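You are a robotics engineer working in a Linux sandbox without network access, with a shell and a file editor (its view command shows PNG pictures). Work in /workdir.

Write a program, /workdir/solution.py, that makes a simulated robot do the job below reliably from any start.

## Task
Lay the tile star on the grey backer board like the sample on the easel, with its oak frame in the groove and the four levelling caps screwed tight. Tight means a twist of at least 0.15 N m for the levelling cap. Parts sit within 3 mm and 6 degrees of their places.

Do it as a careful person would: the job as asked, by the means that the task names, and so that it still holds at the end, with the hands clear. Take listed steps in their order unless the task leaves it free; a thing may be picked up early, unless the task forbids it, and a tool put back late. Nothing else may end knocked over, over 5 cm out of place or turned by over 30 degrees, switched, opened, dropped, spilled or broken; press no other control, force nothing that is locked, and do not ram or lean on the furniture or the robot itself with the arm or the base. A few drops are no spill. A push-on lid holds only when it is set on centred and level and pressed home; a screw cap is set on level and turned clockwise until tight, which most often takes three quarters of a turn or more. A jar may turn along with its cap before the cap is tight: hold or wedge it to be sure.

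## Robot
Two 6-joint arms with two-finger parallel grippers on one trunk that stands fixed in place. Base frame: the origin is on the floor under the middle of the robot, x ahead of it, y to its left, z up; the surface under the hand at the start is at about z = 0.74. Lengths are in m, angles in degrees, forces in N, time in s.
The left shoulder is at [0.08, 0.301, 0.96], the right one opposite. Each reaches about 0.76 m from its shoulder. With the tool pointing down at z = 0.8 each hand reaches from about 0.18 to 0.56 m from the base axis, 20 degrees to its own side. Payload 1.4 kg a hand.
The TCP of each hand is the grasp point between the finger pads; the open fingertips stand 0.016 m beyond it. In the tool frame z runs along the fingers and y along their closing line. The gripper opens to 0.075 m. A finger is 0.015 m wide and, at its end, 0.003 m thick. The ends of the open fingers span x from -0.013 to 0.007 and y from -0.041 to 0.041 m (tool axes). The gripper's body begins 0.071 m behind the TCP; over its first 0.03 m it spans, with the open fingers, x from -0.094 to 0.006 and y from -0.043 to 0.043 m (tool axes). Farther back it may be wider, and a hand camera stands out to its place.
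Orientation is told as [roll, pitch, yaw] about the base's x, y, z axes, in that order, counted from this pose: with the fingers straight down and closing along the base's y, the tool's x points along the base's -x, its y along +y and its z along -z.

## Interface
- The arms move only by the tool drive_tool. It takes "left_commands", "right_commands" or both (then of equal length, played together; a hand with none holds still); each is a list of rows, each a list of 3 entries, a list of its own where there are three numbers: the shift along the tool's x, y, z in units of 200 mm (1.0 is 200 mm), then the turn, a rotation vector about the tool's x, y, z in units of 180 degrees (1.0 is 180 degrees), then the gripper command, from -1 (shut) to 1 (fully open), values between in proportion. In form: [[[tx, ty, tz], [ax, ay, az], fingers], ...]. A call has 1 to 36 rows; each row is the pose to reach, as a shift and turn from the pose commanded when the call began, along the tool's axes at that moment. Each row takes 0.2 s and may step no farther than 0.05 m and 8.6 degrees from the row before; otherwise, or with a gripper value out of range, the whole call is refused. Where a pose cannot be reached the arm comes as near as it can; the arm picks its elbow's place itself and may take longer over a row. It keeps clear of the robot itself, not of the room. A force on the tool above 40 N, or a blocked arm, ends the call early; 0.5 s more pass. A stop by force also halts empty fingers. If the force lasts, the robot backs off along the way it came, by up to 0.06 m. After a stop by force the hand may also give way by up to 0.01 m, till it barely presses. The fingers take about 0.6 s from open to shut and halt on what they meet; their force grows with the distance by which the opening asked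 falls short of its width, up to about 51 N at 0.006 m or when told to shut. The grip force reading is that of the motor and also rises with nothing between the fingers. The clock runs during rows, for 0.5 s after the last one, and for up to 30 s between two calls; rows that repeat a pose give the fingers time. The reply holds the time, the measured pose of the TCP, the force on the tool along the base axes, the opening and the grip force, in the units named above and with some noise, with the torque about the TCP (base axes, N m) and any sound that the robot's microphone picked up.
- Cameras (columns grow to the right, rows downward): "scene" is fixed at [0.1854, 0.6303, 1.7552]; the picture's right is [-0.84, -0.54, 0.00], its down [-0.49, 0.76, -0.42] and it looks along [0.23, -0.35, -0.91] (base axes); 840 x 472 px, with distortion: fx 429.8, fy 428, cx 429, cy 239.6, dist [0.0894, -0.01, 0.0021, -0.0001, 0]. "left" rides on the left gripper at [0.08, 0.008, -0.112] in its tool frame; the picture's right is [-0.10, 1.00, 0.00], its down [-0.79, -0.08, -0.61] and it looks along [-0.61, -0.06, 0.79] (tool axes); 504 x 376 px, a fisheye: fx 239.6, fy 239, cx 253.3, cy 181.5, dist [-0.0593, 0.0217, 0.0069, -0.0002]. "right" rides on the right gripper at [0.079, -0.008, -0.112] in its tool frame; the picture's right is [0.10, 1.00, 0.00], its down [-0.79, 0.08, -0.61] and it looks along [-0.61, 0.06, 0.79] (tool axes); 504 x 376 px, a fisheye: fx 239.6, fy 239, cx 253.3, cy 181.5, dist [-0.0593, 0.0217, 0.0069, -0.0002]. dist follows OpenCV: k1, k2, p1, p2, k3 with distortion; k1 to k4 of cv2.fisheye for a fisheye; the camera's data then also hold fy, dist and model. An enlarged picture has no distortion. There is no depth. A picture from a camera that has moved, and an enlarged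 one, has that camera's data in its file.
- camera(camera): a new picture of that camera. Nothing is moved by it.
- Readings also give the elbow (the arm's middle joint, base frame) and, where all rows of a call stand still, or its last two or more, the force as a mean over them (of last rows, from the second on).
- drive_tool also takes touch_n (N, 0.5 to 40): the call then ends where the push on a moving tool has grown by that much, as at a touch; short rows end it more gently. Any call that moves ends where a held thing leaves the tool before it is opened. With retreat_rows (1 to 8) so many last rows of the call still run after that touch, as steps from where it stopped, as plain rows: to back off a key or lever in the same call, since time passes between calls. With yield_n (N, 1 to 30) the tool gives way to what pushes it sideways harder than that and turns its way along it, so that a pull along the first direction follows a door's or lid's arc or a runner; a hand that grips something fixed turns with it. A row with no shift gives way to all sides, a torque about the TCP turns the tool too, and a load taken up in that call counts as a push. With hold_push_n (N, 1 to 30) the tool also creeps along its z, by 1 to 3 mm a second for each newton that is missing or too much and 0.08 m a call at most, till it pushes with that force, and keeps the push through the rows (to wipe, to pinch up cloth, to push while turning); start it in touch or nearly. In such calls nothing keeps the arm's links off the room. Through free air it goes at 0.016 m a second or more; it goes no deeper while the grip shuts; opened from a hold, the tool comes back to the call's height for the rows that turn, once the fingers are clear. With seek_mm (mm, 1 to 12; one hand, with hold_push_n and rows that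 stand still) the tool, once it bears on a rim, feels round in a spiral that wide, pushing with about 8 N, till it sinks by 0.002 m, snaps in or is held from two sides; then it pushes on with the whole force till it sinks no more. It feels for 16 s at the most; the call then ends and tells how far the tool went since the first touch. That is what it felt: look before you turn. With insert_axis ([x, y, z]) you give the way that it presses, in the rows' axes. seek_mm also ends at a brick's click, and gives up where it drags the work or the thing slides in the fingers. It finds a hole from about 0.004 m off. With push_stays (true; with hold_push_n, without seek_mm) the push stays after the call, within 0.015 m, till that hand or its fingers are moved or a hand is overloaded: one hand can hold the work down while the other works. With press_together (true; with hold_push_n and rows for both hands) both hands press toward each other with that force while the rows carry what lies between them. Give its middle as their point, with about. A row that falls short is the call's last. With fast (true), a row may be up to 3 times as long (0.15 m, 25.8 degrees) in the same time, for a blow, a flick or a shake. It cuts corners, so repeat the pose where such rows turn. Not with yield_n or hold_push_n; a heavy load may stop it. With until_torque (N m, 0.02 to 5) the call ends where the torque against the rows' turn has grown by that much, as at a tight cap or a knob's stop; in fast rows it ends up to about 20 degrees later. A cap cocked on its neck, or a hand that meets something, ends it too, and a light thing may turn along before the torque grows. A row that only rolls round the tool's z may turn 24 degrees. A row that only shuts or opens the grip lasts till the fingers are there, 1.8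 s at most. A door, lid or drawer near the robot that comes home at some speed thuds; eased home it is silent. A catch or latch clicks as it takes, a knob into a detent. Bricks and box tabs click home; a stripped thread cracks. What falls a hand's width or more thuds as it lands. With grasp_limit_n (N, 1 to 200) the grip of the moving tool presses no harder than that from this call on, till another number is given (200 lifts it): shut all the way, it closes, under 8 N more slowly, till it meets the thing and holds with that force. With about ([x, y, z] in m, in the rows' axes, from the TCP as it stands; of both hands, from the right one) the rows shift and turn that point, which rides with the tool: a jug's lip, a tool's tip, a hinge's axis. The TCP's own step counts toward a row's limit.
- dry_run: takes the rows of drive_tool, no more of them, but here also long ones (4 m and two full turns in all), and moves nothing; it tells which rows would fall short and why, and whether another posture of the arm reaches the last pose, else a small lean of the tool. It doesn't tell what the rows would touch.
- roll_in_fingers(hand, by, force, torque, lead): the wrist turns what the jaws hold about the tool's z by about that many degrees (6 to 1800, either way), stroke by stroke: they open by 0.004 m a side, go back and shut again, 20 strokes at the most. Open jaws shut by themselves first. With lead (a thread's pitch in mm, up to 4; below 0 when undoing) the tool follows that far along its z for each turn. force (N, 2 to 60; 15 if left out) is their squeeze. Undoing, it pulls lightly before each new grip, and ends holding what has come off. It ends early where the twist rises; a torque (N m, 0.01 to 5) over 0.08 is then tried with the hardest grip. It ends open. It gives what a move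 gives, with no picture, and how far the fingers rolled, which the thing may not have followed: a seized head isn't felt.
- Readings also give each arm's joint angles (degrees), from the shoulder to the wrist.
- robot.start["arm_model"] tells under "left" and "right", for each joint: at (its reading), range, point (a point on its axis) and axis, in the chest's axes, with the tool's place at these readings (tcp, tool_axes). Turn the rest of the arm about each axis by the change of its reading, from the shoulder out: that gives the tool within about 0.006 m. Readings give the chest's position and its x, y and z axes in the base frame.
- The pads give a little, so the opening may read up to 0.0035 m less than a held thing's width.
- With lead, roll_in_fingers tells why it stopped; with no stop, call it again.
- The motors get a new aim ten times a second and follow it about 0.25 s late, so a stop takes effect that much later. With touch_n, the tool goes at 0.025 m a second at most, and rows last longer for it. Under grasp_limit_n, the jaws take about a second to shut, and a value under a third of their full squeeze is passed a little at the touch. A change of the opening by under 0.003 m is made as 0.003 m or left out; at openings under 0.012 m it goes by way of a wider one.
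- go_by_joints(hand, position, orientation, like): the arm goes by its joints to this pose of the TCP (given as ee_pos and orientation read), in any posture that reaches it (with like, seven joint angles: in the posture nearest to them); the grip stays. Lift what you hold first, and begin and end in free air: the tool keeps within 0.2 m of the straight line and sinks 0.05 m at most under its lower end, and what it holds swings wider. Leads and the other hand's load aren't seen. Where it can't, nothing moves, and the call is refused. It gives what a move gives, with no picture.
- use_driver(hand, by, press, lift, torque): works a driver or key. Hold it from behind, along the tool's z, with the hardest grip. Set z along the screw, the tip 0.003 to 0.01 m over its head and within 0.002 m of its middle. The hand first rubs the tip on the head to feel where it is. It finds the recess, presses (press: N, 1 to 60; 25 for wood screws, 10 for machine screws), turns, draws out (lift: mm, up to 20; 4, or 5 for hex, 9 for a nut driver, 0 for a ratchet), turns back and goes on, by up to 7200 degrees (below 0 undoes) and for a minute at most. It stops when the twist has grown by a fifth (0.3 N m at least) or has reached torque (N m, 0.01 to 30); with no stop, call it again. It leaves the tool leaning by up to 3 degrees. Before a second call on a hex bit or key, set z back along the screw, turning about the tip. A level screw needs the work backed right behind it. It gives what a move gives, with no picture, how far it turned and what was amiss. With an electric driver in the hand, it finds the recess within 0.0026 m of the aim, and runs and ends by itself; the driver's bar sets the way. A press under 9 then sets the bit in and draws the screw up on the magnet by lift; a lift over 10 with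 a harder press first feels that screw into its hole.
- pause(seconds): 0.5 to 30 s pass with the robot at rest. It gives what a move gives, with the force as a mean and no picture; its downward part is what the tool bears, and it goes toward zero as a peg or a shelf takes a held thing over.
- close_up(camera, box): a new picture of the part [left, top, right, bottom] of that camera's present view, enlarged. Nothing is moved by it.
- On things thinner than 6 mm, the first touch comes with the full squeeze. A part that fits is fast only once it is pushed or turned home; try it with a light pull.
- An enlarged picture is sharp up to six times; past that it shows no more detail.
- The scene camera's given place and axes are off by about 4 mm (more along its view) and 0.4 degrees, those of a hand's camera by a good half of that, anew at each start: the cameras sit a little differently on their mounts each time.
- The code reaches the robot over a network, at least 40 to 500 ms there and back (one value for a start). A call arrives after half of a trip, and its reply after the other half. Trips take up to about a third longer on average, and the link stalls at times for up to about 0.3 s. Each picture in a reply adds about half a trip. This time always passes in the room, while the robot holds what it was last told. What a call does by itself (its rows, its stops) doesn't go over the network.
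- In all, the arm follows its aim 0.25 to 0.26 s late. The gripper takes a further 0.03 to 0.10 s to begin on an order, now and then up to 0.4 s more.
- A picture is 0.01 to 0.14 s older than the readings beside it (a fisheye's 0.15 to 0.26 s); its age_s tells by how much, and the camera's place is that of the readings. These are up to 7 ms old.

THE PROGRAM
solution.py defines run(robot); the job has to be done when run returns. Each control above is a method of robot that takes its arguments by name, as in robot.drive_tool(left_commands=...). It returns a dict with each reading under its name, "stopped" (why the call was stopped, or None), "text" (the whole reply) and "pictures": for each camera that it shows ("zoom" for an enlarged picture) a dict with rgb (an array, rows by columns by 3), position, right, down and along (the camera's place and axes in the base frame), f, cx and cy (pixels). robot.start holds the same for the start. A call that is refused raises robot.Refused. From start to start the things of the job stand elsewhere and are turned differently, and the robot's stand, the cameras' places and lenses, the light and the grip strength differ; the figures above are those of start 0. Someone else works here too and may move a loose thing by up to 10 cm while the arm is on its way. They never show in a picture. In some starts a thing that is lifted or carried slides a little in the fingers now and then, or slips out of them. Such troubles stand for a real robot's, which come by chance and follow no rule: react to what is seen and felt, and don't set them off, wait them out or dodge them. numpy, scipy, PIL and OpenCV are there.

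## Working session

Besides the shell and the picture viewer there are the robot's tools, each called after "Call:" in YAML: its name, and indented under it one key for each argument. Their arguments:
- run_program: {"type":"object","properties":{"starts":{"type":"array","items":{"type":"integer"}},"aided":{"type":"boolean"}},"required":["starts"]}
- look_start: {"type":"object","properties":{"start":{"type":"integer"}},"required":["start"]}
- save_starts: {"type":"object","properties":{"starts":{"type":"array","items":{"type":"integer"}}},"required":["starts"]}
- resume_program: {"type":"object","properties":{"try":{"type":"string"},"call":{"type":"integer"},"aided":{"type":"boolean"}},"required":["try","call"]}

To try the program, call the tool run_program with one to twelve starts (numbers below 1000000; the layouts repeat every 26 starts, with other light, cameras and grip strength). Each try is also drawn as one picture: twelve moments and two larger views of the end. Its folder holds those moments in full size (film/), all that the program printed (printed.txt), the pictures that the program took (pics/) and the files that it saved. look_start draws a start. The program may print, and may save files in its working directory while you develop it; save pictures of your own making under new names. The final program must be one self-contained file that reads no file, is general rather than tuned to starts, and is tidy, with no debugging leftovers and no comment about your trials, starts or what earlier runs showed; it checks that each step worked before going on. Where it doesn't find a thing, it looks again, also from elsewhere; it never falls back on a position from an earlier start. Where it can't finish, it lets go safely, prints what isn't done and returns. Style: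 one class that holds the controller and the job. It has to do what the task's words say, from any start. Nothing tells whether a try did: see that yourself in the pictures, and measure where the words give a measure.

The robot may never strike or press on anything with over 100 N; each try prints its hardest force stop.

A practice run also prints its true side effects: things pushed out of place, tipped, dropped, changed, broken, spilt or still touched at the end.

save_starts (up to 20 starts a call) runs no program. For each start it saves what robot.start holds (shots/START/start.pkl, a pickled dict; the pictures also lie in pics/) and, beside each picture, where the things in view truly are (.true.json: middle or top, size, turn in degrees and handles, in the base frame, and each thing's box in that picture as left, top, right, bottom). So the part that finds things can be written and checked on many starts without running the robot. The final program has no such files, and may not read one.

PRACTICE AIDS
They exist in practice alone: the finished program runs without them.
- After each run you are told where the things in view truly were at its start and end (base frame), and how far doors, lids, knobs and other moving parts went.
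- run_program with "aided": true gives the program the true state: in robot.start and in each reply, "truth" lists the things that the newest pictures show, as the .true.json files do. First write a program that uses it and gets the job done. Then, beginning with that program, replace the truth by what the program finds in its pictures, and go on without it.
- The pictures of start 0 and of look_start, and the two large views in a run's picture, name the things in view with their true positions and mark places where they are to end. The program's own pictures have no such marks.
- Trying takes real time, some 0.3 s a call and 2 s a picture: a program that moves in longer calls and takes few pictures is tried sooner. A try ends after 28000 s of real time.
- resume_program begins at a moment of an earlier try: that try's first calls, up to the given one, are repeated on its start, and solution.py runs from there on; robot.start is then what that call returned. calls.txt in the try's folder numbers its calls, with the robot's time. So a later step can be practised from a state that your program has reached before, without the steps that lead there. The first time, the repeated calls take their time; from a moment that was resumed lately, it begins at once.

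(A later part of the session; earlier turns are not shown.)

```bash
cd /workdir && cat src/c_see.py
```

```text
    # ---- Readings and calibration ----

    @staticmethod
    def tool_reading(reply, hand):
        turn = Rotation.from_euler("xyz", reply[hand + "_orientation"], degrees=True).as_matrix()
        return pose(turn @ DOWN, reply[hand + "_ee_pos"])

    @staticmethod
    def camera_reading(picture):
        axes = np.array([picture["right"], picture["down"], picture["along"]]).T
        return pose(Rotation.from_matrix(axes).as_matrix(), picture["position"])

    def joint_errors(self, hand, q, play):
        """How far the joints truly lie from their readings q."""
        error = self.arms[hand].error
        result = error[OFFSET] + error[SAG] * gravity_torques(*arm_chain(hand, q))
        result[0] -= error[PLAY] * play
        return result

    def true_chain(self, hand, q, play):
        points, axes, tool = arm_chain(hand, q + self.joint_errors(hand, q, play))
        base = self.arms[hand].error[BASE]
        return points + base, axes, shift(*base) @ tool

    def true_tool(self, hand):
        arm = self.arms[hand]
        return self.true_chain(hand, arm.q, arm.play)[2]

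    def true_mount(self, hand):
        arm = self.arms[hand]
        return from_twist(arm.error[MOUNT]) @ arm.mount

    def camera_of(self, view):
        return self.true_chain(view.hand, view.q, view.play)[2] @ self.true_mount(view.hand)

    def add_sighting(self, view, found, part=None):
        """Keep a fit of the board, or of a part on the table, for calibration."""
        information = found.information + np.diag(np.r_[[3.0] * 3, [0.05] * 3] ** -2)
        noise = np.linalg.inv(information) + np.diag(np.r_[[0.08 * DEG] * 3, [0.4 * MM] * 3] ** 2)
        self.sightings.append(SimpleNamespace(
            hand=view.hand, q=view.q, play=view.play, part=part, seen=inverse(self.camera_of(view)) @ found.pose,
            whiten=np.linalg.cholesky(np.linalg.inv(noise * (4 if part else 1))).T,
            load=gravity_torques(*arm_chain(view.hand, view.q))))

    def calibrate(self, rounds=3):
        """Fit both arms' errors, the board's pose and the parts' places to all sightings."""
        arms = list(self.arms.values())
        count = len(ERROR_USUAL)
        first = 2 * count
        for _ in range(rounds):
            firmness = np.r_[np.concatenate([arm.spread for arm in arms]),
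                             np.tile([0.05, 0.05, 0.03], 1 + len(self.parts))] ** -2
            normal, pull = np.diag(firmness), np.zeros(len(firmness))
            pull[:first] = np.concatenate([arm.error - arm.usual for arm in arms])
            pull *= firmness
            for sighting in self.sightings:
                points, axes, tool = self.true_chain(sighting.hand, sighting.q, sighting.play)
                seen = tool @ self.true_mount(sighting.hand) @ sighting.seen
                axes, points = np.r_[axes, tool[:3, :3].T], np.r_[points, [tool[:3, 3]] * 3]
                turns = np.c_[axes, np.cross(axes, seen[:3, 3] - points)]
                slides = np.c_[np.zeros((3, 3)), tool[:3, :3].T]
                effect = np.r_[turns, slides, turns[:6] * sighting.load[:, None], -sighting.play * turns[:1],
                               np.eye(6)[3:], -np.eye(6)[[3, 4, 2]]]
                effect = sighting.whiten @ np.c_[effect[:, :3] @ seen[:3, :3], effect[:, 3:] @ seen[:3, :3]].T
                due = sighting.part.pose if sighting.part else self.board
                miss = sighting.whiten @ to_twist(inverse(due) @ seen)
                sighting.miss = np.sqrt(np.mean(miss**2))
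                weight = 1 / (1 + (sighting.miss / 2) ** 2)
                number = sighting.part.number + 1 if sighting.part else 0
                unknowns = np.r_[count * list(SIDE).index(sighting.hand) + np.arange(count),
                                 first + 3 * number + np.arange(3)]
                normal[np.ix_(unknowns, unknowns)] += weight * effect.T @ effect
                pull[unknowns] += weight * effect.T @ miss
            step = -np.linalg.solve(normal, pull)
            for k, arm in enumerate(arms):
                arm.error += step[k * count:(k + 1) * count]
            moves = step[first:].reshape(-1, 3)
            self.board = flat(self.board[:2, 3] + moves[0, :2], TABLE + BED_HEIGHT, yaw_of(self.board) + moves[0, 2])
            for part, move in zip(self.parts, moves[1:]):
                part.pose = flat(part.pose[:2, 3] + move[:2], TABLE, yaw_of(part.pose) + move[2])

    # ---- Pictures ----

    def look(self, hand, box=WIDE_VIEW):
        """Take an undistorted picture with a hand's camera, and mask the gripper in it."""
        picture = self.robot.close_up(camera=hand, box=box)["pictures"]["zoom"]
        arm = self.arms[hand]
        self.note_joints(hand, arm_joints(hand, self.camera_reading(picture) @ inverse(arm.mount))[0])
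        rgb = cv2.GaussianBlur(picture["rgb"].astype(np.float32), (0, 0), 0.7)
        view = SimpleNamespace(hand=hand, rgb=rgb * (100 / max(np.median(rgb[:len(rgb) * 2 // 3]), 30)),
                               f=picture["f"], centre=np.array([picture["cx"], picture["cy"]]),
                               q=arm.q, play=arm.play, free=np.ones(rgb.shape[:2], np.uint8))
        body = np.array(list(product((-0.094, 0.008), (-0.046, 0.046), (-0.06, -0.08))))
        for hull in [*finger_hulls(arm.opening), body]:
            corners = self.project(view, apply(inverse(self.true_mount(hand)), hull))
            cv2.fillConvexPoly(view.free, cv2.convexHull(np.clip(corners, -9000, 9000).astype(np.int32)), 0)
        view.free = cv2.erode(view.free, np.ones((11, 11), np.uint8), borderValue=0)
        return view

    def note_joints(self, hand, q):
        """Take in new joint readings, and follow the play in the base joint."""
        arm = self.arms[hand]
        arm.play = float(np.clip(arm.play + (q[0] - arm.q[0]) / max(arm.error[PLAY], 0.02 * DEG), -1, 1))
        arm.q = q

    @staticmethod
    def project(view, points):
        """Pixels of points given in the camera's frame."""
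        return points[..., :2] / np.maximum(points[..., 2:], 0.004) * view.f + view.centre

    def in_sight(self, view, points, blocks=()):
        """Which points of the room show in a view."""
        camera = self.camera_of(view)
        local = apply(inverse(camera), points)
        column, row = np.clip(self.project(view, local), 0, np.array(view.free.shape[::-1]) - 1).astype(int).T
        return (view.free[row, column] > 0) & (local[:, 2] > 0.03) & ~hidden(points, camera[:3, 3], blocks)

    def fit(self, view, edges, guess, spread, blocks=(), reach=4 * MM):
        """Lay a thing's edges on those of the picture, starting from a guess of its pose.

        The spread says how far each turn and shift may be off, and reach how far to seek each edge.
        The score is near 1 where all edges in sight were found.
        """
        camera = self.camera_of(view)
        eye = apply(inverse(guess), camera[:3, 3]) - edges[:, 0]
        facing = np.einsum("nfk,nk->nf", edges[:, 2:], unit(eye)).max(1) > 0.1
        shown = facing & self.in_sight(view, apply(guess, edges[:, 0]), blocks)
        result = SimpleNamespace(pose=guess, score=0.0, share=shown.sum() / max(facing.sum(), 1),
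                                 information=np.zeros((6, 6)))
        if shown.sum() < 10:
            return result
        points, tangents = edges[shown, 0], edges[shown, 1]
        firmness = np.diag(np.asarray(spread, float) ** -2)
        twist = np.zeros(6)
        width = max(reach * view.f / np.median(np.linalg.norm(eye[shown], axis=1)) / 2, 1.0)
        for width in (width, max(width / 2, 1.0), max(width / 5, 0.8)):
            frame = inverse(camera) @ guess @ from_twist(twist)
            local = apply(frame, points)
            pixels = self.project(view, local)
            along = unit(self.project(view, apply(frame, points + tangents * MM)) - pixels)
            across = along[:, ::-1] * [1, -1]
            offsets, strength = self.edge_peaks(view, pixels, along, across, 2.5 * width + 1)
            slope = np.c_[across, -(across * local[:, :2]).sum(1) / local[:, 2]] * view.f / local[:, 2:]
            slope = slope @ frame[:3, :3]
            effect = np.c_[np.cross(points, slope), slope]
            step = np.zeros(6)
            for blur in np.geomspace(width, max(width / 2.5, 0.6), 8):
                belief = strength**2 * np.exp(-0.5 * ((offsets - (effect @ step)[:, None]) / blur) ** 2)
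                total = belief.sum(1) + 1e-9
                weight = total / (total + 0.08) / (0.6 + 0.5 * blur) ** 2
                information = effect.T * weight @ effect
                due = (belief * offsets).sum(1) / total
                step = np.linalg.solve(information + firmness, effect.T @ (weight * due) - firmness @ twist)
            twist = to_twist(from_twist(twist) @ from_twist(step))
        result.pose, result.information = guess @ from_twist(twist), information
        result.score = (strength * np.exp(-0.5 * (offsets - (effect @ step)[:, None]) ** 2)).max(1).mean()
        return result

    @staticmethod
    def edge_peaks(view, pixels, along, across, reach):
        """The places and strengths (0 to 1) of the picture's edges on short lines across the given pixels."""
        steps = np.arange(-np.ceil(reach) - 1, np.ceil(reach) + 1.1, 0.5)
        lines = pixels[:, None] + across[:, None] * steps[:, None]
        colours = sum(cv2.remap(view.rgb, (lines + along[:, None] * k).astype(np.float32), None, cv2.INTER_LINEAR,
                                borderMode=cv2.BORDER_REPLICATE) for k in range(-3, 4)) / 7
        change = np.linalg.norm(colours[:, 2:] - colours[:, :-2], axis=2)
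        before, here, after = change[:, :-2], change[:, 1:-1], change[:, 2:]
        peak = (here > before) & (here >= after)
        offsets = steps[2:-2] + 0.25 * (after - before) / np.maximum(2 * here - before - after, 1e-6) * peak
        return offsets, peak * here**2 / (here**2 + 5.0**2)

    def plan_view(self, view, z, centre, half, cell=2 * MM, blocks=()):
        """The picture as seen from straight above on the level z: colours, where they hold, and each cell's place."""
        steps = np.arange(-half, half, cell)
        places = np.dstack([*np.meshgrid(centre[0] + steps, centre[1] + steps), np.full((len(steps),) * 2, z)])
        local = apply(inverse(self.camera_of(view)), places)
        pixels = self.project(view, local).astype(np.float32)
        valid = (cv2.remap(view.free, pixels, None, cv2.INTER_NEAREST) > 0) & (local[..., 2] > 0.03)
        valid &= np.linalg.norm(local, axis=2) < 0.6
        valid[valid] = ~hidden(places[valid], self.camera_of(view)[:3, 3], blocks)
        return SimpleNamespace(rgb=cv2.remap(view.rgb, pixels, None, cv2.INTER_LINEAR), valid=valid,
                               places=places, cell=cell)

    @staticmethod
    def peaks(scores, apart, floor, count):
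        """The cells of the highest peaks of a map."""
        size = 2 * int(apart) + 1
        tops = cv2.dilate(scores.astype(np.float32), np.ones((size, size), np.uint8))
        rows, columns = np.nonzero((scores.astype(np.float32) >= tops) & (scores > floor))
        cells = []
        for k in np.argsort(-scores[rows, columns]):
            if len(cells) < count and all(np.hypot(rows[k] - r, columns[k] - c) > apart for r, c in cells):
                cells.append((rows[k], columns[k]))
        return cells

    def match(self, plan, valid, layers, probes, floor, count):
        """The best poses on a plan. For each yaw, probes lists (layer, point): where each layer should be high."""
        margin = int(max(np.abs(point).max() for _, points in probes for _, point in points) / plan.cell) + 2
        layers = [np.pad((layer * valid).astype(np.float32), margin) for layer in layers]
        size, valid = len(valid), np.pad(valid.astype(np.float32), margin)
        scores = []
        for _, points in probes:
            total, seen = np.zeros((2, size, size), np.float32)
            for layer, point in points:
                column, row = np.round(point[:2] / plan.cell).astype(int) + margin
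                total += layers[layer][row:row + size, column:column + size]
                seen += valid[row:row + size, column:column + size]
            scores.append(total / np.maximum(seen, 0.8 * len(points)))
        best, turn = np.max(scores, 0), np.argmax(scores, 0)
        return [pose(rz(probes[turn[cell]][0]), plan.places[cell])
                for cell in self.peaks(best, 0.016 / plan.cell, floor, count)]

    def match_squares(self, plan, edges, floor, count, blur=1.0):
        """Likely poses, on the plan's level, of an outline that looks the same after a quarter turn."""
        rgb = cv2.GaussianBlur(plan.rgb, (0, 0), 0.7)
        dx, dy = (cv2.Sobel(rgb, -1, *order) / 8 for order in ((1, 0), (0, 1)))
        valid = cv2.erode(plan.valid.astype(np.uint8), np.ones((3, 3), np.uint8))
        changes = [np.linalg.norm(dx * np.sin(a) - dy * np.cos(a), axis=2) for a in np.arange(18) * 10 * DEG]
        changes = [np.maximum(changes[k] - 1.5 * changes[k - 9], 0) for k in range(18)]
        layers = [cv2.GaussianBlur(change / (change + 4) * valid, (0, 0), blur) for change in changes]
        probes = [(yaw, [(round(np.arctan2(tangent[1], tangent[0]) / (10 * DEG)) % 18, point)
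                         for point, tangent in edges[:, :2] @ rz(yaw).T]) for yaw in np.arange(-45, 45, 5) * DEG]
        return self.match(plan, valid, layers, probes, floor, count)

    def spot_board(self, view):
        """Seek the board in a view whose camera may be some degrees off. Gives the best fit."""
        ahead = apply(self.camera_of(view), [0, 0, 0.2])
        spread = [3 * DEG] * 3 + [20 * MM] * 3
        fits = [SimpleNamespace(score=0.0, share=0.0)]
        for rise in (-0.02, -0.007, 0.007, 0.02):
            plan = self.plan_view(view, TABLE + BED_HEIGHT + rise, ahead, 0.3, 3 * MM)
            for guess in self.match_squares(plan, EDGES["board"][::2], 0.05, 2, blur=1.3):
                for reach in (12 * MM, 5 * MM):
                    found = self.fit(view, EDGES["board"], guess, spread, reach=reach)
                    guess = found.pose
                fits.append(found)
        return max(fits, key=lambda found: found.score * min(found.share, 0.6))

    def fit_fingers(self, view):
        """Pin the camera's place on its mount by the fingertips in its picture."""
        arm = self.arms[view.hand]
        view.free[:] = 1
        view.free = cv2.erode(view.free, np.ones((11, 11), np.uint8), borderValue=0)
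        tool = self.true_chain(view.hand, view.q, view.play)[2]
        fits = [self.fit(view, EDGES["fingers"], tool @ shift(x), [0.05 * DEG] * 3 + [3 * MM] * 3, reach=2.5 * MM)
                for x in (0, -2 * MM, 2 * MM)]
        found = max(fits, key=lambda fit: fit.score)
        if found.score > 0.7:
            arm.error[MOUNT] = to_twist(inverse(found.pose) @ tool @ from_twist(arm.error[MOUNT]))
            arm.usual[MOUNT][3:], arm.spread[MOUNT][3:] = arm.error[MOUNT][3:], 0.3 * MM
            self.calibrate()
        return found.score > 0.7

    @staticmethod
    def redness(rgb):
        red, green, blue = np.moveaxis(rgb, -1, 0)
        return (red - 2 * green + blue) / (red + green + blue + 30)

    def spot_easel(self, view):
        """Seek the sample behind the board, by its cluster of red caps. Gives the best fit."""
        camera = self.camera_of(view)
        red = cv2.GaussianBlur(((self.redness(view.rgb) > 0.22) & (view.free > 0)).astype(np.float32), (0, 0), 20)
        fits = [SimpleNamespace(score=0.0)]
        for (row, column), behind in product(self.peaks(red, 30, 0.02, 3), np.arange(0.24, 0.42, 0.03)):
            ray = camera[:3, :3] @ np.r_[([column, row] - view.centre) / view.f, 1]
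            caps = camera[:3, 3] + ray * (self.board[0, 3] + behind - camera[0, 3]) / max(ray[0], 0.1)
            if abs(caps[2] - TABLE - SAMPLE_HEIGHT) > 0.06:
                continue
            for yaw in (-10 * DEG, 0, 10 * DEG):
                guess = pose(rz(yaw) @ ry(-SAMPLE_TILT), caps) @ shift(z=-0.025)
                for reach in (15 * MM, 6 * MM):
                    found = self.fit(view, EDGES["sample"], guess, [0.1, 0.05, 0.1, 0.02, 0.02, 0.02], reach=reach)
                    guess = found.pose
                fits.append(found)
        return max(fits, key=lambda found: found.score)

    def easel_blocks(self):
        if self.easel is None:
            return [block(self.board, (0.17, -0.17, -0.02), (0.45, 0.17, 0.3))]
        foot = pose(rz(yaw_of(self.easel)), [*self.easel[:2, 3], TABLE])
        return [block(self.easel, (-0.127, -0.127, -0.05), (0.127, 0.127, 0.02)),
                block(self.easel, (-0.05, -0.05, 0), (0.05, 0.05, 0.033)),
                block(foot, (-0.087, -0.142, 0), (0.12, 0.142, 0.03)),
                block(foot, (-0.055, -0.12, 0), (0.11, 0.12, 0.06))]

    def board_block(self):
        return block(self.board, (-0.125, -0.125, -BED_HEIGHT), (0.125, 0.125, 0))

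    @staticmethod
    def read_tile(plan, guess):
        """Tell a tile's kind and turn from its pattern. Gives the kind, the pose and how clear the pattern is."""
        x, y = np.meshgrid(*[np.arange(-24, 25, 3.0)] * 2)
        inside = {"blue": (28 - x - 2 * np.abs(y)) / 2.24, "green": (x + y) / 1.41}
        readings = []
        for (kind, depth), quarter in product(inside.items(), range(4)):
            frame = guess @ pose(rz(quarter * np.pi / 2))
            cells = ((apply(frame, np.dstack([x, y, 0 * x]) * MM) - plan.places[0, 0]) / plan.cell).astype(np.float32)
            colours = np.log(cv2.remap(plan.rgb, cells[..., 0], cells[..., 1], cv2.INTER_LINEAR) + 8)
            valid = cv2.remap(plan.valid.astype(np.uint8), cells[..., 0], cells[..., 1], cv2.INTER_NEAREST) > 0
            tinted, white = colours[(depth > 3) & valid], colours[(depth < -3) & valid]
            if min(len(tinted), len(white)) > 20:
                red, green, blue = tinted.mean(0) - white.mean(0)
                hue = blue - green if kind == "blue" else green - blue
                clear = -red / (tinted[:, 0].std() + white[:, 0].std() + 0.03)
                readings.append((clear if hue > 0 and green > red else 0.0, kind, frame))
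        return max(readings, key=lambda reading: reading[0], default=(0.0, None, None))

    def spot_parts(self, view, centre, half, level=TABLE):
        """All loose parts that a view shows in a square of the table."""
        fixed = self.easel_blocks() + ([self.board_block()] if level == TABLE else [])
        low, top = (self.plan_view(view, level + rise, centre, half, blocks=fixed) for rise in (3 * MM, 21 * MM))
        if low.valid.sum() < 200:
            return []
        guesses = []
        plan = self.plan_view(view, level + 10 * MM, centre, half, blocks=fixed)
        for guess in self.match_squares(plan, outline(rectangle(28, 28, 0), 8 * MM), 0.25, 12):
            clear, kind, frame = self.read_tile(plan, guess)
            if clear > 1.0:
                guesses.append((kind, frame))
        both = low.valid & top.valid
        red = np.minimum(self.redness(low.rgb), self.redness(top.rgb))
        for cell in self.peaks(cv2.GaussianBlur(((red > 0.15) & both).astype(np.float32), (0, 0), 4), 10, 0.3, 5):
            guesses.append(("cap", shift(*low.places[cell])))
        warmth = [np.log((each.rgb[..., 0] + 4) / (each.rgb[..., 1] + 4)) for each in (low, top)]
        oak = np.clip((np.minimum(*warmth) - np.median(warmth[0][low.valid]) - 0.05) / 0.08, 0, 1) * (red < 0.15)
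        oak = cv2.GaussianBlur(oak.astype(np.float32), (0, 0), 1.2)
        probes = [(yaw, [(0, rz(yaw)[:, 0] * along * MM) for along in range(-90, 91, 9)]
                   + [(1, rz(yaw) @ point * MM) for point in product((-102, 102), (-1, 1), (0,))]
                   + [(1, rz(yaw) @ point * MM) for point in product((-60, 0, 60), (-14, 14), (0,))])
                  for yaw in np.arange(0, 180, 3) * DEG]
        guesses += [("strip", guess) for guess in self.match(low, both, [oak, 1 - oak], probes, 0.62, 6)]
        parts = []
        for kind, guess in guesses:
            guess = pose(guess[:3, :3], [*guess[:2, 3], level])
            others = [part_block(k, pose(g[:3, :3], [*g[:2, 3], level])) for k, g in guesses
                      if not self.same_place(kind, guess, g)]
            found = self.fit(view, EDGES[kind], guess, [1 * DEG, 1 * DEG, 4 * DEG, 5 * MM, 5 * MM, 2 * MM],
                             fixed + others)
            if found.score > GOOD_FIT[kind] and found.share > 0.55:
                found.kind = kind
                found.quality = found.score**2 * found.share / np.linalg.norm(self.camera_of(view)[:3, 3] - guess[:3, 3])
                parts.append(found)
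        parts.sort(key=lambda part: -part.quality)
        return [part for k, part in enumerate(parts)
                if not any(self.same_place(other.kind, other.pose, part.pose) for other in parts[:k])]

    @staticmethod
    def same_place(kind, frame, other):
        """Whether another pose lies within a part's footprint."""
        return np.all(np.abs((inverse(frame) @ other)[:2, 3]) < SIZE[kind][:2] / 2 + 4 * MM)

    @staticmethod
    def turned_like(kind, frame, other):
        """Of the poses in which a part looks the same, the one that is turned most like another."""
        turn = (yaw_of(other) - yaw_of(frame) + np.pi) % (2 * np.pi) - np.pi
        return {"cap": turn, "strip": np.pi * (abs(turn) > np.pi / 2)}.get(kind, 0.0)

    def survey_view(self, view):
        """Enter what a view shows of the table into the list of parts and into the calibration."""
        board = self.fit(view, EDGES["board"], self.board, [1 * DEG] * 3 + [5 * MM] * 3, reach=6 * MM)
        if board.score > 0.75 and board.share > 0.5:
            self.add_sighting(view, board)
        ahead = apply(self.true_chain(view.hand, view.q, view.play)[2], [0, 0, 0.24])
        for found in self.spot_parts(view, ahead, 0.32):
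            def apart(part):
                offset = (inverse(part.pose) @ found.pose)[:2, 3]
                return np.linalg.norm(offset * [0.4 if part.kind == "strip" else 1, 1])

            part = min((part for part in self.parts if part.kind == found.kind), key=apart, default=None)
            if part is None or apart(part) > 0.028:
                part = SimpleNamespace(kind=found.kind, number=len(self.parts), quality=0.0, placed=False,
                                       pose=flat(found.pose[:2, 3], TABLE, yaw_of(found.pose)))
                self.parts.append(part)
            part.quality += found.quality
            turn = pose(rz(self.turned_like(part.kind, found.pose, part.pose)))
            spread = np.kron(np.eye(2), turn[:3, :3])
            found.pose, found.information = found.pose @ turn, spread.T @ found.information @ spread
            if part.kind == "cap":
                found.information[2], found.information[:, 2] = 0, 0
            self.add_sighting(view, found, part)
        self.calibrate()
```

```bash
cd /workdir && cat src/d_move.py src/e_plan.py
```

```text
    # ---- Moving ----

    def take_reply(self, reply):
        for hand, arm in self.arms.items():
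            self.note_joints(hand, arm_joints(hand, self.tool_reading(reply, hand))[0])
            arm.opening = reply[hand + "_opening"]
        return reply

    def motor_joints(self, hand, tool):
        """The joint readings at which the tool truly has this pose, apart from the base joint's play."""
        q = arm_joints(hand, shift(*-self.arms[hand].error[BASE]) @ tool)[0]
        return q - self.joint_errors(hand, q - self.arms[hand].error[OFFSET], 0.0)

    def resync(self, hand):
        """Make the commanded pose, from which all rows count, a known one again."""
        arm = self.arms[hand]
        aim = arm_chain(hand, arm.q)[2]
        angles = Rotation.from_matrix(aim[:3, :3] @ DOWN).as_euler("xyz", degrees=True)
        try:
            reply = self.robot.go_by_joints(hand=hand, position=aim[:3, 3].tolist(), orientation=angles.tolist())
        except self.robot.Refused:
            return
        self.take_reply(reply)
        arm.aim, arm.in_sync = aim, True

    def send(self, hand, aims, grips=None, **options):
        """Play commanded poses as rows. Gives the last reply."""
        arm = self.arms[hand]
        rows, last = [], arm.aim
        for aim, grip in zip(aims, grips or [arm.grip] * len(aims)):
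            step = to_twist(inverse(last) @ aim)
            count = int(max(np.linalg.norm(step[3:]) / 0.048, np.linalg.norm(step[:3]) / (8.3 * DEG))) + 1
            rows += [(last @ from_twist(step * k / count), grip) for k in range(1, count + 1)]
            last = aim
        for first in range(0, len(rows), 36):
            chunk = rows[first:first + 36]
            twists = [to_twist(inverse(arm.aim) @ aim) for aim, _ in chunk]
            commands = [[(twist[3:] / 0.2).tolist(), (twist[:3] / np.pi).tolist(), float(grip)]
                        for twist, (_, grip) in zip(twists, chunk)]
            reply = self.take_reply(self.robot.drive_tool(**{hand + "_commands": commands}, **options))
            arm.aim, arm.grip = chunk[-1]
            if reply["stopped"] or "out of reach" in reply["text"]:
                arm.aim, arm.in_sync = arm_chain(hand, arm.q)[2], False
                break
        return reply

    def follow(self, hand, path, grips=None, springs=None, **options):
        """Lead the joints along a path, each commanded ahead by as much as friction and play hold it back.

        With springs, the joints are commanded farther by those angles, so that the tool presses.
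        """
        arm = self.arms[hand]
        slack = arm.error[PLAY] * np.eye(6)[0]
        trend = arm.play * np.eye(6)[0]
        last, aims = arm.q - slack * trend, []
        moved = np.zeros(6)
        for q, spring in zip(path, springs or [0] * len(path)):
            trend = np.clip(trend + (q - last) / (0.03 * DEG), -1, 1)
            moved = np.clip(moved + (q - last) / (0.3 * arm.friction), -1, 1)
            aims.append(arm_chain(hand, q + slack * trend + arm.friction * moved + spring)[2])
            last = q
        return self.send(hand, aims + aims[-1:], grips and grips + grips[-1:], **options)

    def swing(self, hand, goals, grip=None):
        """Move by the joints through true tool poses, easing in and out."""
        arm = self.arms[hand]
        if not arm.in_sync:
            self.resync(hand)
        path, last = [], arm.q
        for goal in goals:
            q = self.motor_joints(hand, goal)
            step = to_twist(inverse(arm_chain(hand, last)[2]) @ arm_chain(hand, q)[2])
            count = int(max(np.linalg.norm(step[3:]) / 0.03, np.abs(q - last).max() / (6 * DEG))) + 2
            shares = np.arange(1, count + 1) / count
            path += [last + (q - last) * share for share in shares - np.sin(2 * np.pi * shares) / 9]
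            last = q
        return self.follow(hand, path, grip is not None and [grip] * len(path) or None)

    def slide(self, hand, goals, pace=8 * MM, **options):
        """Move on straight lines through true tool poses, by the pace in each row."""
        path, last = [], self.true_tool(hand)
        for goal in goals:
            step = to_twist(inverse(last) @ goal)
            count = int(max(np.linalg.norm(step[3:]), 0.1 * np.linalg.norm(step[:3])) / pace) + 1
            path += [self.motor_joints(hand, last @ from_twist(step * k / count)) for k in range(1, count + 1)]
            last = goal
        return self.follow(hand, path, **options)

    def spring(self, hand, q, point, force, torque=0.0):
        """How far the joints must be commanded past q to exert a force at a point, and a torque about the vertical."""
        points, axes, _ = self.true_chain(hand, q, 0.0)
        return (np.cross(axes, point - points) @ force + axes[:, 2] * torque) / STIFFNESS

    def bear(self, hand, grip, steps, **options):
        """Lead a point of the hand through steps of (pose, force to exert, rows). The grip is the tool's pose in it."""
        path, springs = [], []
        last, before = self.true_tool(hand) @ inverse(grip), np.zeros(3)
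        for goal, force, rows in steps:
            step = to_twist(inverse(last) @ goal)
            for share in np.arange(1, rows + 1) / rows:
                frame = last @ from_twist(step * share)
                path.append(self.motor_joints(hand, frame @ grip))
                springs.append(self.spring(hand, path[-1], frame[:3, 3], before + (force - before) * share))
            last, before = goal, force
        return self.follow(hand, path, springs=springs, **options)

    def relax(self, hand):
        """Command the pose that the arm has got to, so that it stops pressing."""
        return self.send(hand, [arm_chain(hand, self.arms[hand].q)[2]] * 2)

    def set_fingers(self, hand, opening, **options):
        arm = self.arms[hand]
        return self.send(hand, [arm.aim] * 2, [2 * opening / OPEN - 1] * 2, **options)

    def bearing(self, hand, place):
        """The direction in which an arm reaches for a place."""
        return np.arctan2(place[1] - 0.3 * SIDE[hand], place[0] - 0.06)

    @staticmethod
    def tool_pose(place, yaw, lean=0.0, roll=0.0):
        """A tool that points down, its fingertips leaning ahead along the yaw and rolled about that line."""
        return pose(rz(yaw) @ rx(roll) @ ry(-lean) @ DOWN, place)

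    def ease(self, hand, tool):
        """How far a pose stays from the arm's limits, in metres of reach; below zero it is out of reach."""
        q, spare = arm_joints(hand, shift(*-self.arms[hand].error[BASE]) @ tool)
        q = q - self.arms[hand].error[OFFSET]
        return min(spare - 4 * MM, 0.2 * np.minimum(q - JOINT_LOW, JOINT_HIGH - q).min())

    def stance(self, hand, place, distance, spin=0.0, lean=0.0, roll=0.0):
        """A tool pose that points at a place from a distance, leaning more where reach calls for it."""
        for more in np.arange(0, 45, 5) * DEG:
            tool = self.tool_pose(place, self.bearing(hand, place) + spin * SIDE[hand], lean + more,
                                  roll * SIDE[hand]) @ shift(z=-distance)
            if self.ease(hand, tool) > 5 * MM:
                return tool
        return None

    def polar(self, hand, bearing, radius, z, lean=0.0):
        """A tool pose given from an arm's base, with the bearing counted outward."""
        yaw = bearing * SIDE[hand]
        return self.tool_pose([0.06 + radius * np.cos(yaw), 0.3 * SIDE[hand] + radius * np.sin(yaw), z], yaw, lean)

    # ---- Keeping clear ----

    def obstacles(self, *ignored):
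        """The blocks that stand on the table or beside it."""
        blocks = self.easel_blocks() + [
            self.board_block(), block(self.board, (-0.028, -0.028, 0), (0.028, 0.028, 0.01)),
            block(np.eye(4), (-0.1, -0.44, 0), (0.165, 0.44, 0.865))]
        for quarter in range(4):
            cross = self.board @ pose(rz(quarter * np.pi / 2)) @ shift(PITCH / 2, PITCH / 2)
            blocks += [block(cross, np.array(half) * [-MM, -MM, 0], np.array(half) * MM)
                       for half in ((13, 1.8, 5), (1.8, 13, 5), (3, 3, 22))]
            blocks.append(block(cross @ shift(83 * MM, 83 * MM), (-0.006, -0.006, 0), (0.006, 0.006, 0.005)))
        return blocks + [part_block(part.kind, part.pose) for part in self.parts
                         if not any(part is other for other in ignored)]

    def clearance(self, hand, tool, opening, blocks, load=()):
        """The least gap between the blocks and an arm, with the points of a load given in the tool's frame."""
        fingers = FINGER_POINTS[:, :3] + np.outer(FINGER_POINTS[:, 3], [0, opening / 2, 0])
        bulk = np.r_[PALM_POINTS, apply(self.arms[hand].mount, CAMERA_POINTS)]
        points = apply(tool, np.r_[fingers, bulk, np.reshape(load, (-1, 3))])
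        margins = np.r_[0.03 * (TIP - fingers[:, 2]), np.full(len(bulk), 3 * MM), np.zeros(len(load))]
        joints = arm_chain(hand, arm_joints(hand, tool)[0])[0]
        links = np.r_[np.linspace(joints[2], joints[3], 5), joints[4:5], [apply(tool, [-0.044, 0, -0.13])]]
        points, margins = np.r_[points, links], np.r_[margins, np.full(len(links), 0.045)]
        least = (points[:, 2] - TABLE - margins + 5 * MM * (np.arange(len(points)) < len(fingers))).min()
        for tall in (True, False):
            near = [each for each in blocks if (each[1].max() > 0.11) == tall
                    and (tall or np.linalg.norm(each[0][:3, 3] - tool[:3, 3]) < 0.3)]
            low = tall | (points[:, 2] - margins < TABLE + 0.07)
            least = min(least, (gaps(points[low], near) - margins[low]).min(initial=1.0))
        return least

    def route(self, hand, goal, opening, load=(), ignored=()):
        """Poses through which a swing to the goal keeps clear of everything, or None."""
        start, blocks = self.true_tool(hand), self.obstacles(*ignored)
        need = min(8 * MM, *(0.7 * self.clearance(hand, end, opening, blocks, load) for end in (start, goal)))

        def drawn_back(tool, rise, back):
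            return shift(*UP * rise - rz(self.bearing(hand, tool[:3, 3]))[:, 0] * back) @ tool

        def clear(first, second):
            q = [arm_joints(hand, tool)[0] for tool in (first, second)]
            count = int(max(np.linalg.norm((second - first)[:3, 3]) / 0.02, np.abs(q[1] - q[0]).max() / 0.1)) + 2
            return self.ease(hand, second) > -3 * MM and all(
                self.clearance(hand, arm_chain(hand, between)[2], opening, blocks, load) >= need
                for between in np.linspace(*q, count + 1)[1:])

        ways = [[]] + [[drawn_back(start, rise, out), drawn_back(goal, rise, back)]
                       for rise in (0.015, 0.04, 0.08, 0.14) for out, back in product((0, 0.06, 0.15), repeat=2)]
        for way in ways:
            stops = [start, *way, goal]
            if all(clear(*leg) for leg in zip(stops, stops[1:])):
                return stops[1:]
        return None

    # ---- Planning ----

    def grasps(self, kind):
        """The ways to hold a part: the tool's pose in its frame as it is taken, and once it hangs in the fingers."""
        leans = np.array([0, 10, 20, 28, 36, 42, 47]) * DEG
        if kind == "strip":
            ways = product((0, 2), [*leans, 50 * DEG], np.array([-70, -45, -22, 22, 45, 70, 85]) * MM,
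                           np.array([0, -12, 12, -24, 24, -36, 36]) * DEG)
        elif kind == "cap":
            ways = product(np.arange(0, 4, 0.25), [*leans, 50 * DEG], [0], [0])
        else:
            ways = product(range(4), leans, np.array([0, 17]) * MM, [0])
        result = []
        for quarter, lean, back, roll in ways:
            tool = self.tool_pose((-back, 0, 0), 0, lean) @ shift(-3 * MM * np.sin(lean), 0, -TIP)
            tool = shift(z=GRIP_HEIGHT[kind] - apply(tool, [6.1 * MM, 0, TIP])[2]) @ tool
            turn = pose(rz(quarter * np.pi / 2))
            result.append(SimpleNamespace(
                tool=turn @ turned(rx(roll), SIZE[kind] * [0, 0, 0.75]) @ tool, grip=turn @ tool,
                way=(quarter, lean, back),
                cost=(lean / (45 * DEG)) ** 2 + (roll / (12 * DEG)) ** 2 + (back / 0.3 / SIZE[kind][0]) ** 2))
        return result

    def strain(self, hand, tools, opening, blocks):
        """What it costs to bring a hand to these poses: more near the limits, and infinite where it cannot be done."""
        ease = min(self.ease(hand, tool) for tool in tools)
        if ease < 0 or any(tool[1, 3] * SIDE[hand] < -0.2 for tool in tools):
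            return np.inf
        room = min(self.clearance(hand, tool, opening, blocks) for tool in tools)
        return np.inf if room < 1 * MM else 1.5 * np.exp(-ease / 0.015) + 4 * np.exp(-room / 0.0025)

    def table_strain(self, hand, kind, tool, blocks):
        """The cost of taking or leaving a part on the table, and the opening that suits."""
        tools = [shift(z=rise) @ tool for rise in (0, 0.015, HOVER)]
        cost = self.strain(hand, tools, OPENING[kind], blocks)
        narrow = OPENING[kind] - 9 * MM
        return min((cost, OPENING[kind]), (0.5 + self.strain(hand, tools, narrow, blocks), narrow)) if cost > 0.5 \
            else (cost, OPENING[kind])

    def filled(self, kind, quarter):
        return any(slot.part and (slot.kind, slot.quarter) == (kind, quarter % 4) for slot in self.slots)

    def seating(self, slot, grip, tilt):
        """The steps that bring a held part home: its pose and the force on it in the slot's frame, and the rows."""
        if slot.kind == "strip":
            return self.strip_seating(slot, tilt)
        if slot.kind == "cap":
            return [(shift(z=0.027), np.zeros(3), 0), (shift(z=0.012), np.zeros(3), 4), (shift(), np.zeros(3), 4)]
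        return self.tile_seating(slot, grip)

    def tile_seating(self, slot, grip):
        """Set a tile down short of the spacers and slide it up to them; one between two spacers goes in edge first."""
        x, y, z = np.eye(3)
        outward = x if slot.kind == "blue" else x + y
        closing = np.round(np.abs(grip[:3, 1])) * outward
        pinched = closing * (slot.kind == "blue" or self.filled("blue", slot.quarter + round(closing[0])))
        inward = pinched - outward
        fence = sum((rz(k * np.pi / 2)[:, 0] for k in range(1 if slot.kind == "blue" else 2)
                     if self.filled("strip", slot.quarter + k)), np.zeros(3))
        short, home = (3.5 * outward - 2.5 * fence) * MM, (2.5 * pinched + 0.6 * inward) * MM
        entry = shift(*short) @ (shift(y=2.5 * MM) @ turned(rx(4.5 * DEG), -0.028 * y) if slot.kind == "blue" else shift())
        steps = [(shift(z=0.028) @ entry, 0 * z, 0), (shift(z=0.007) @ entry, 0 * z, 5)]
        if fence.any():
            dipped = entry @ turned(Rotation.from_rotvec(np.cross(z, fence) * 11 * DEG).as_matrix(), 0.028 * fence)
            steps = [(shift(*(rise * z + out * fence) * MM) @ dipped, 0 * z, rows)
                     for rise, out, rows in ((27, -4.5, 0), (13, -4.5, 4), (13, 1.5, 3), (3, 1, 4))]
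        steps.append((entry, -1.0 * z, 4))
        if slot.kind == "blue":
            steps += [(shift(y=-3.1 * MM) @ entry, -1.5 * z - 2.5 * y, 5), (shift(*short - 0.6 * MM * y), -2 * z - 2 * y, 4)]
        return steps + [(shift(*home), -1.5 * z + 3 * inward, 5), (shift(*home), -1.5 * z + 0.5 * inward, 2)]

    def strip_seating(self, slot, tilt):
        """Dip a strip's inner edge into the groove, slide it up to the tiles, which squares them, and press it home."""
        x, y, z = np.eye(3)
        tilted = turned(rx(-tilt), 0.006 * y)
        upright = tilted if slot.quarter == 0 and tilt > STRIP_TILTS[0] else shift()
        along = (-1.5 if self.filled("strip", slot.quarter - 1) else -3) * MM
        rest = (5 - 6 * np.sin(tilt)) * MM
        steps = [(shift(along, -6 * MM, 0.03) @ tilted, 0 * z, 0)]
        if self.filled("strip", slot.quarter - 1):
            steps = [(shift(3.5 * MM, -6 * MM, rise) @ tilted, 0 * z, rows) for rise, rows in ((0.03, 0), (0.016, 4))]
        return steps + [
            (shift(along, -6 * MM, 0.012) @ tilted, 0 * z, 4), (shift(along, -6 * MM, rest) @ tilted, -1.0 * z, 4),
            (shift(along, 0, 3 * MM) @ tilted, -1.5 * z + 4 * y, 6), (shift(along) @ tilted, -4 * z + 2 * y, 4),
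            (shift(along) @ upright, -4 * z - 1.5 * y, 5), (upright, -1.5 * z + 3.5 * x, 5), (upright, -2 * z, 2)]

    def slot_strain(self, hand, slot, grip, blocks):
        """The cost of seating a part that is held so, and the tilt that it takes."""
        frame = self.board @ slot.frame
        tilts = [0.0]
        if slot.kind == "strip":
            tilts = STRIP_TILTS[:2] if slot.quarter or self.filled("blue", 0) else STRIP_TILTS
        best = (np.inf, None)
        for tilt in tilts:
            if self.ease(hand, frame @ pose(rx(-tilt)) @ grip) < -5 * MM:
                continue
            steps = self.seating(slot, grip, tilt)
            tools = [frame @ step @ grip for step, _, _ in steps[:-2] + steps[-1:]]
            cost = (tilt / (12 * DEG)) ** 2 + self.strain(hand, tools, SIZE[slot.kind][1] if slot.kind != "cap" else 0.035, blocks)
            best = min(best, (cost, tilt), key=lambda option: option[0])
        return best

    def endings(self, slots, grasps):
        """For each hand and way of holding, the slot that is easiest to fill so."""
        blocks, result = self.obstacles(), {}
        for hand, grasp in product(SIDE, {grasp.way: grasp for grasp in grasps}.values()):
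            options = [(*self.slot_strain(hand, slot, grasp.grip, blocks), slot) for slot in slots]
            cost, tilt, slot = min(options, key=lambda option: option[0])
            if cost < np.inf:
                result[hand, grasp.way] = SimpleNamespace(hand=hand, grip=grasp.grip, cost=cost + grasp.cost / 2,
                                                          slot=slot, tilt=tilt, way=grasp.way)
        return result

    def beginnings(self, part, grasps):
        """The ways to pick a part up, cheapest first."""
        blocks, result = self.obstacles(part), []
        for hand, grasp in product(SIDE, grasps):
            cost, opening = self.table_strain(hand, part.kind, part.pose @ grasp.tool, blocks)
            if cost < np.inf:
                result.append(SimpleNamespace(hand=hand, part=part, grasp=grasp, opening=opening,
                                              cost=cost + grasp.cost / 2))
        return sorted(result, key=lambda start: start.cost)
```

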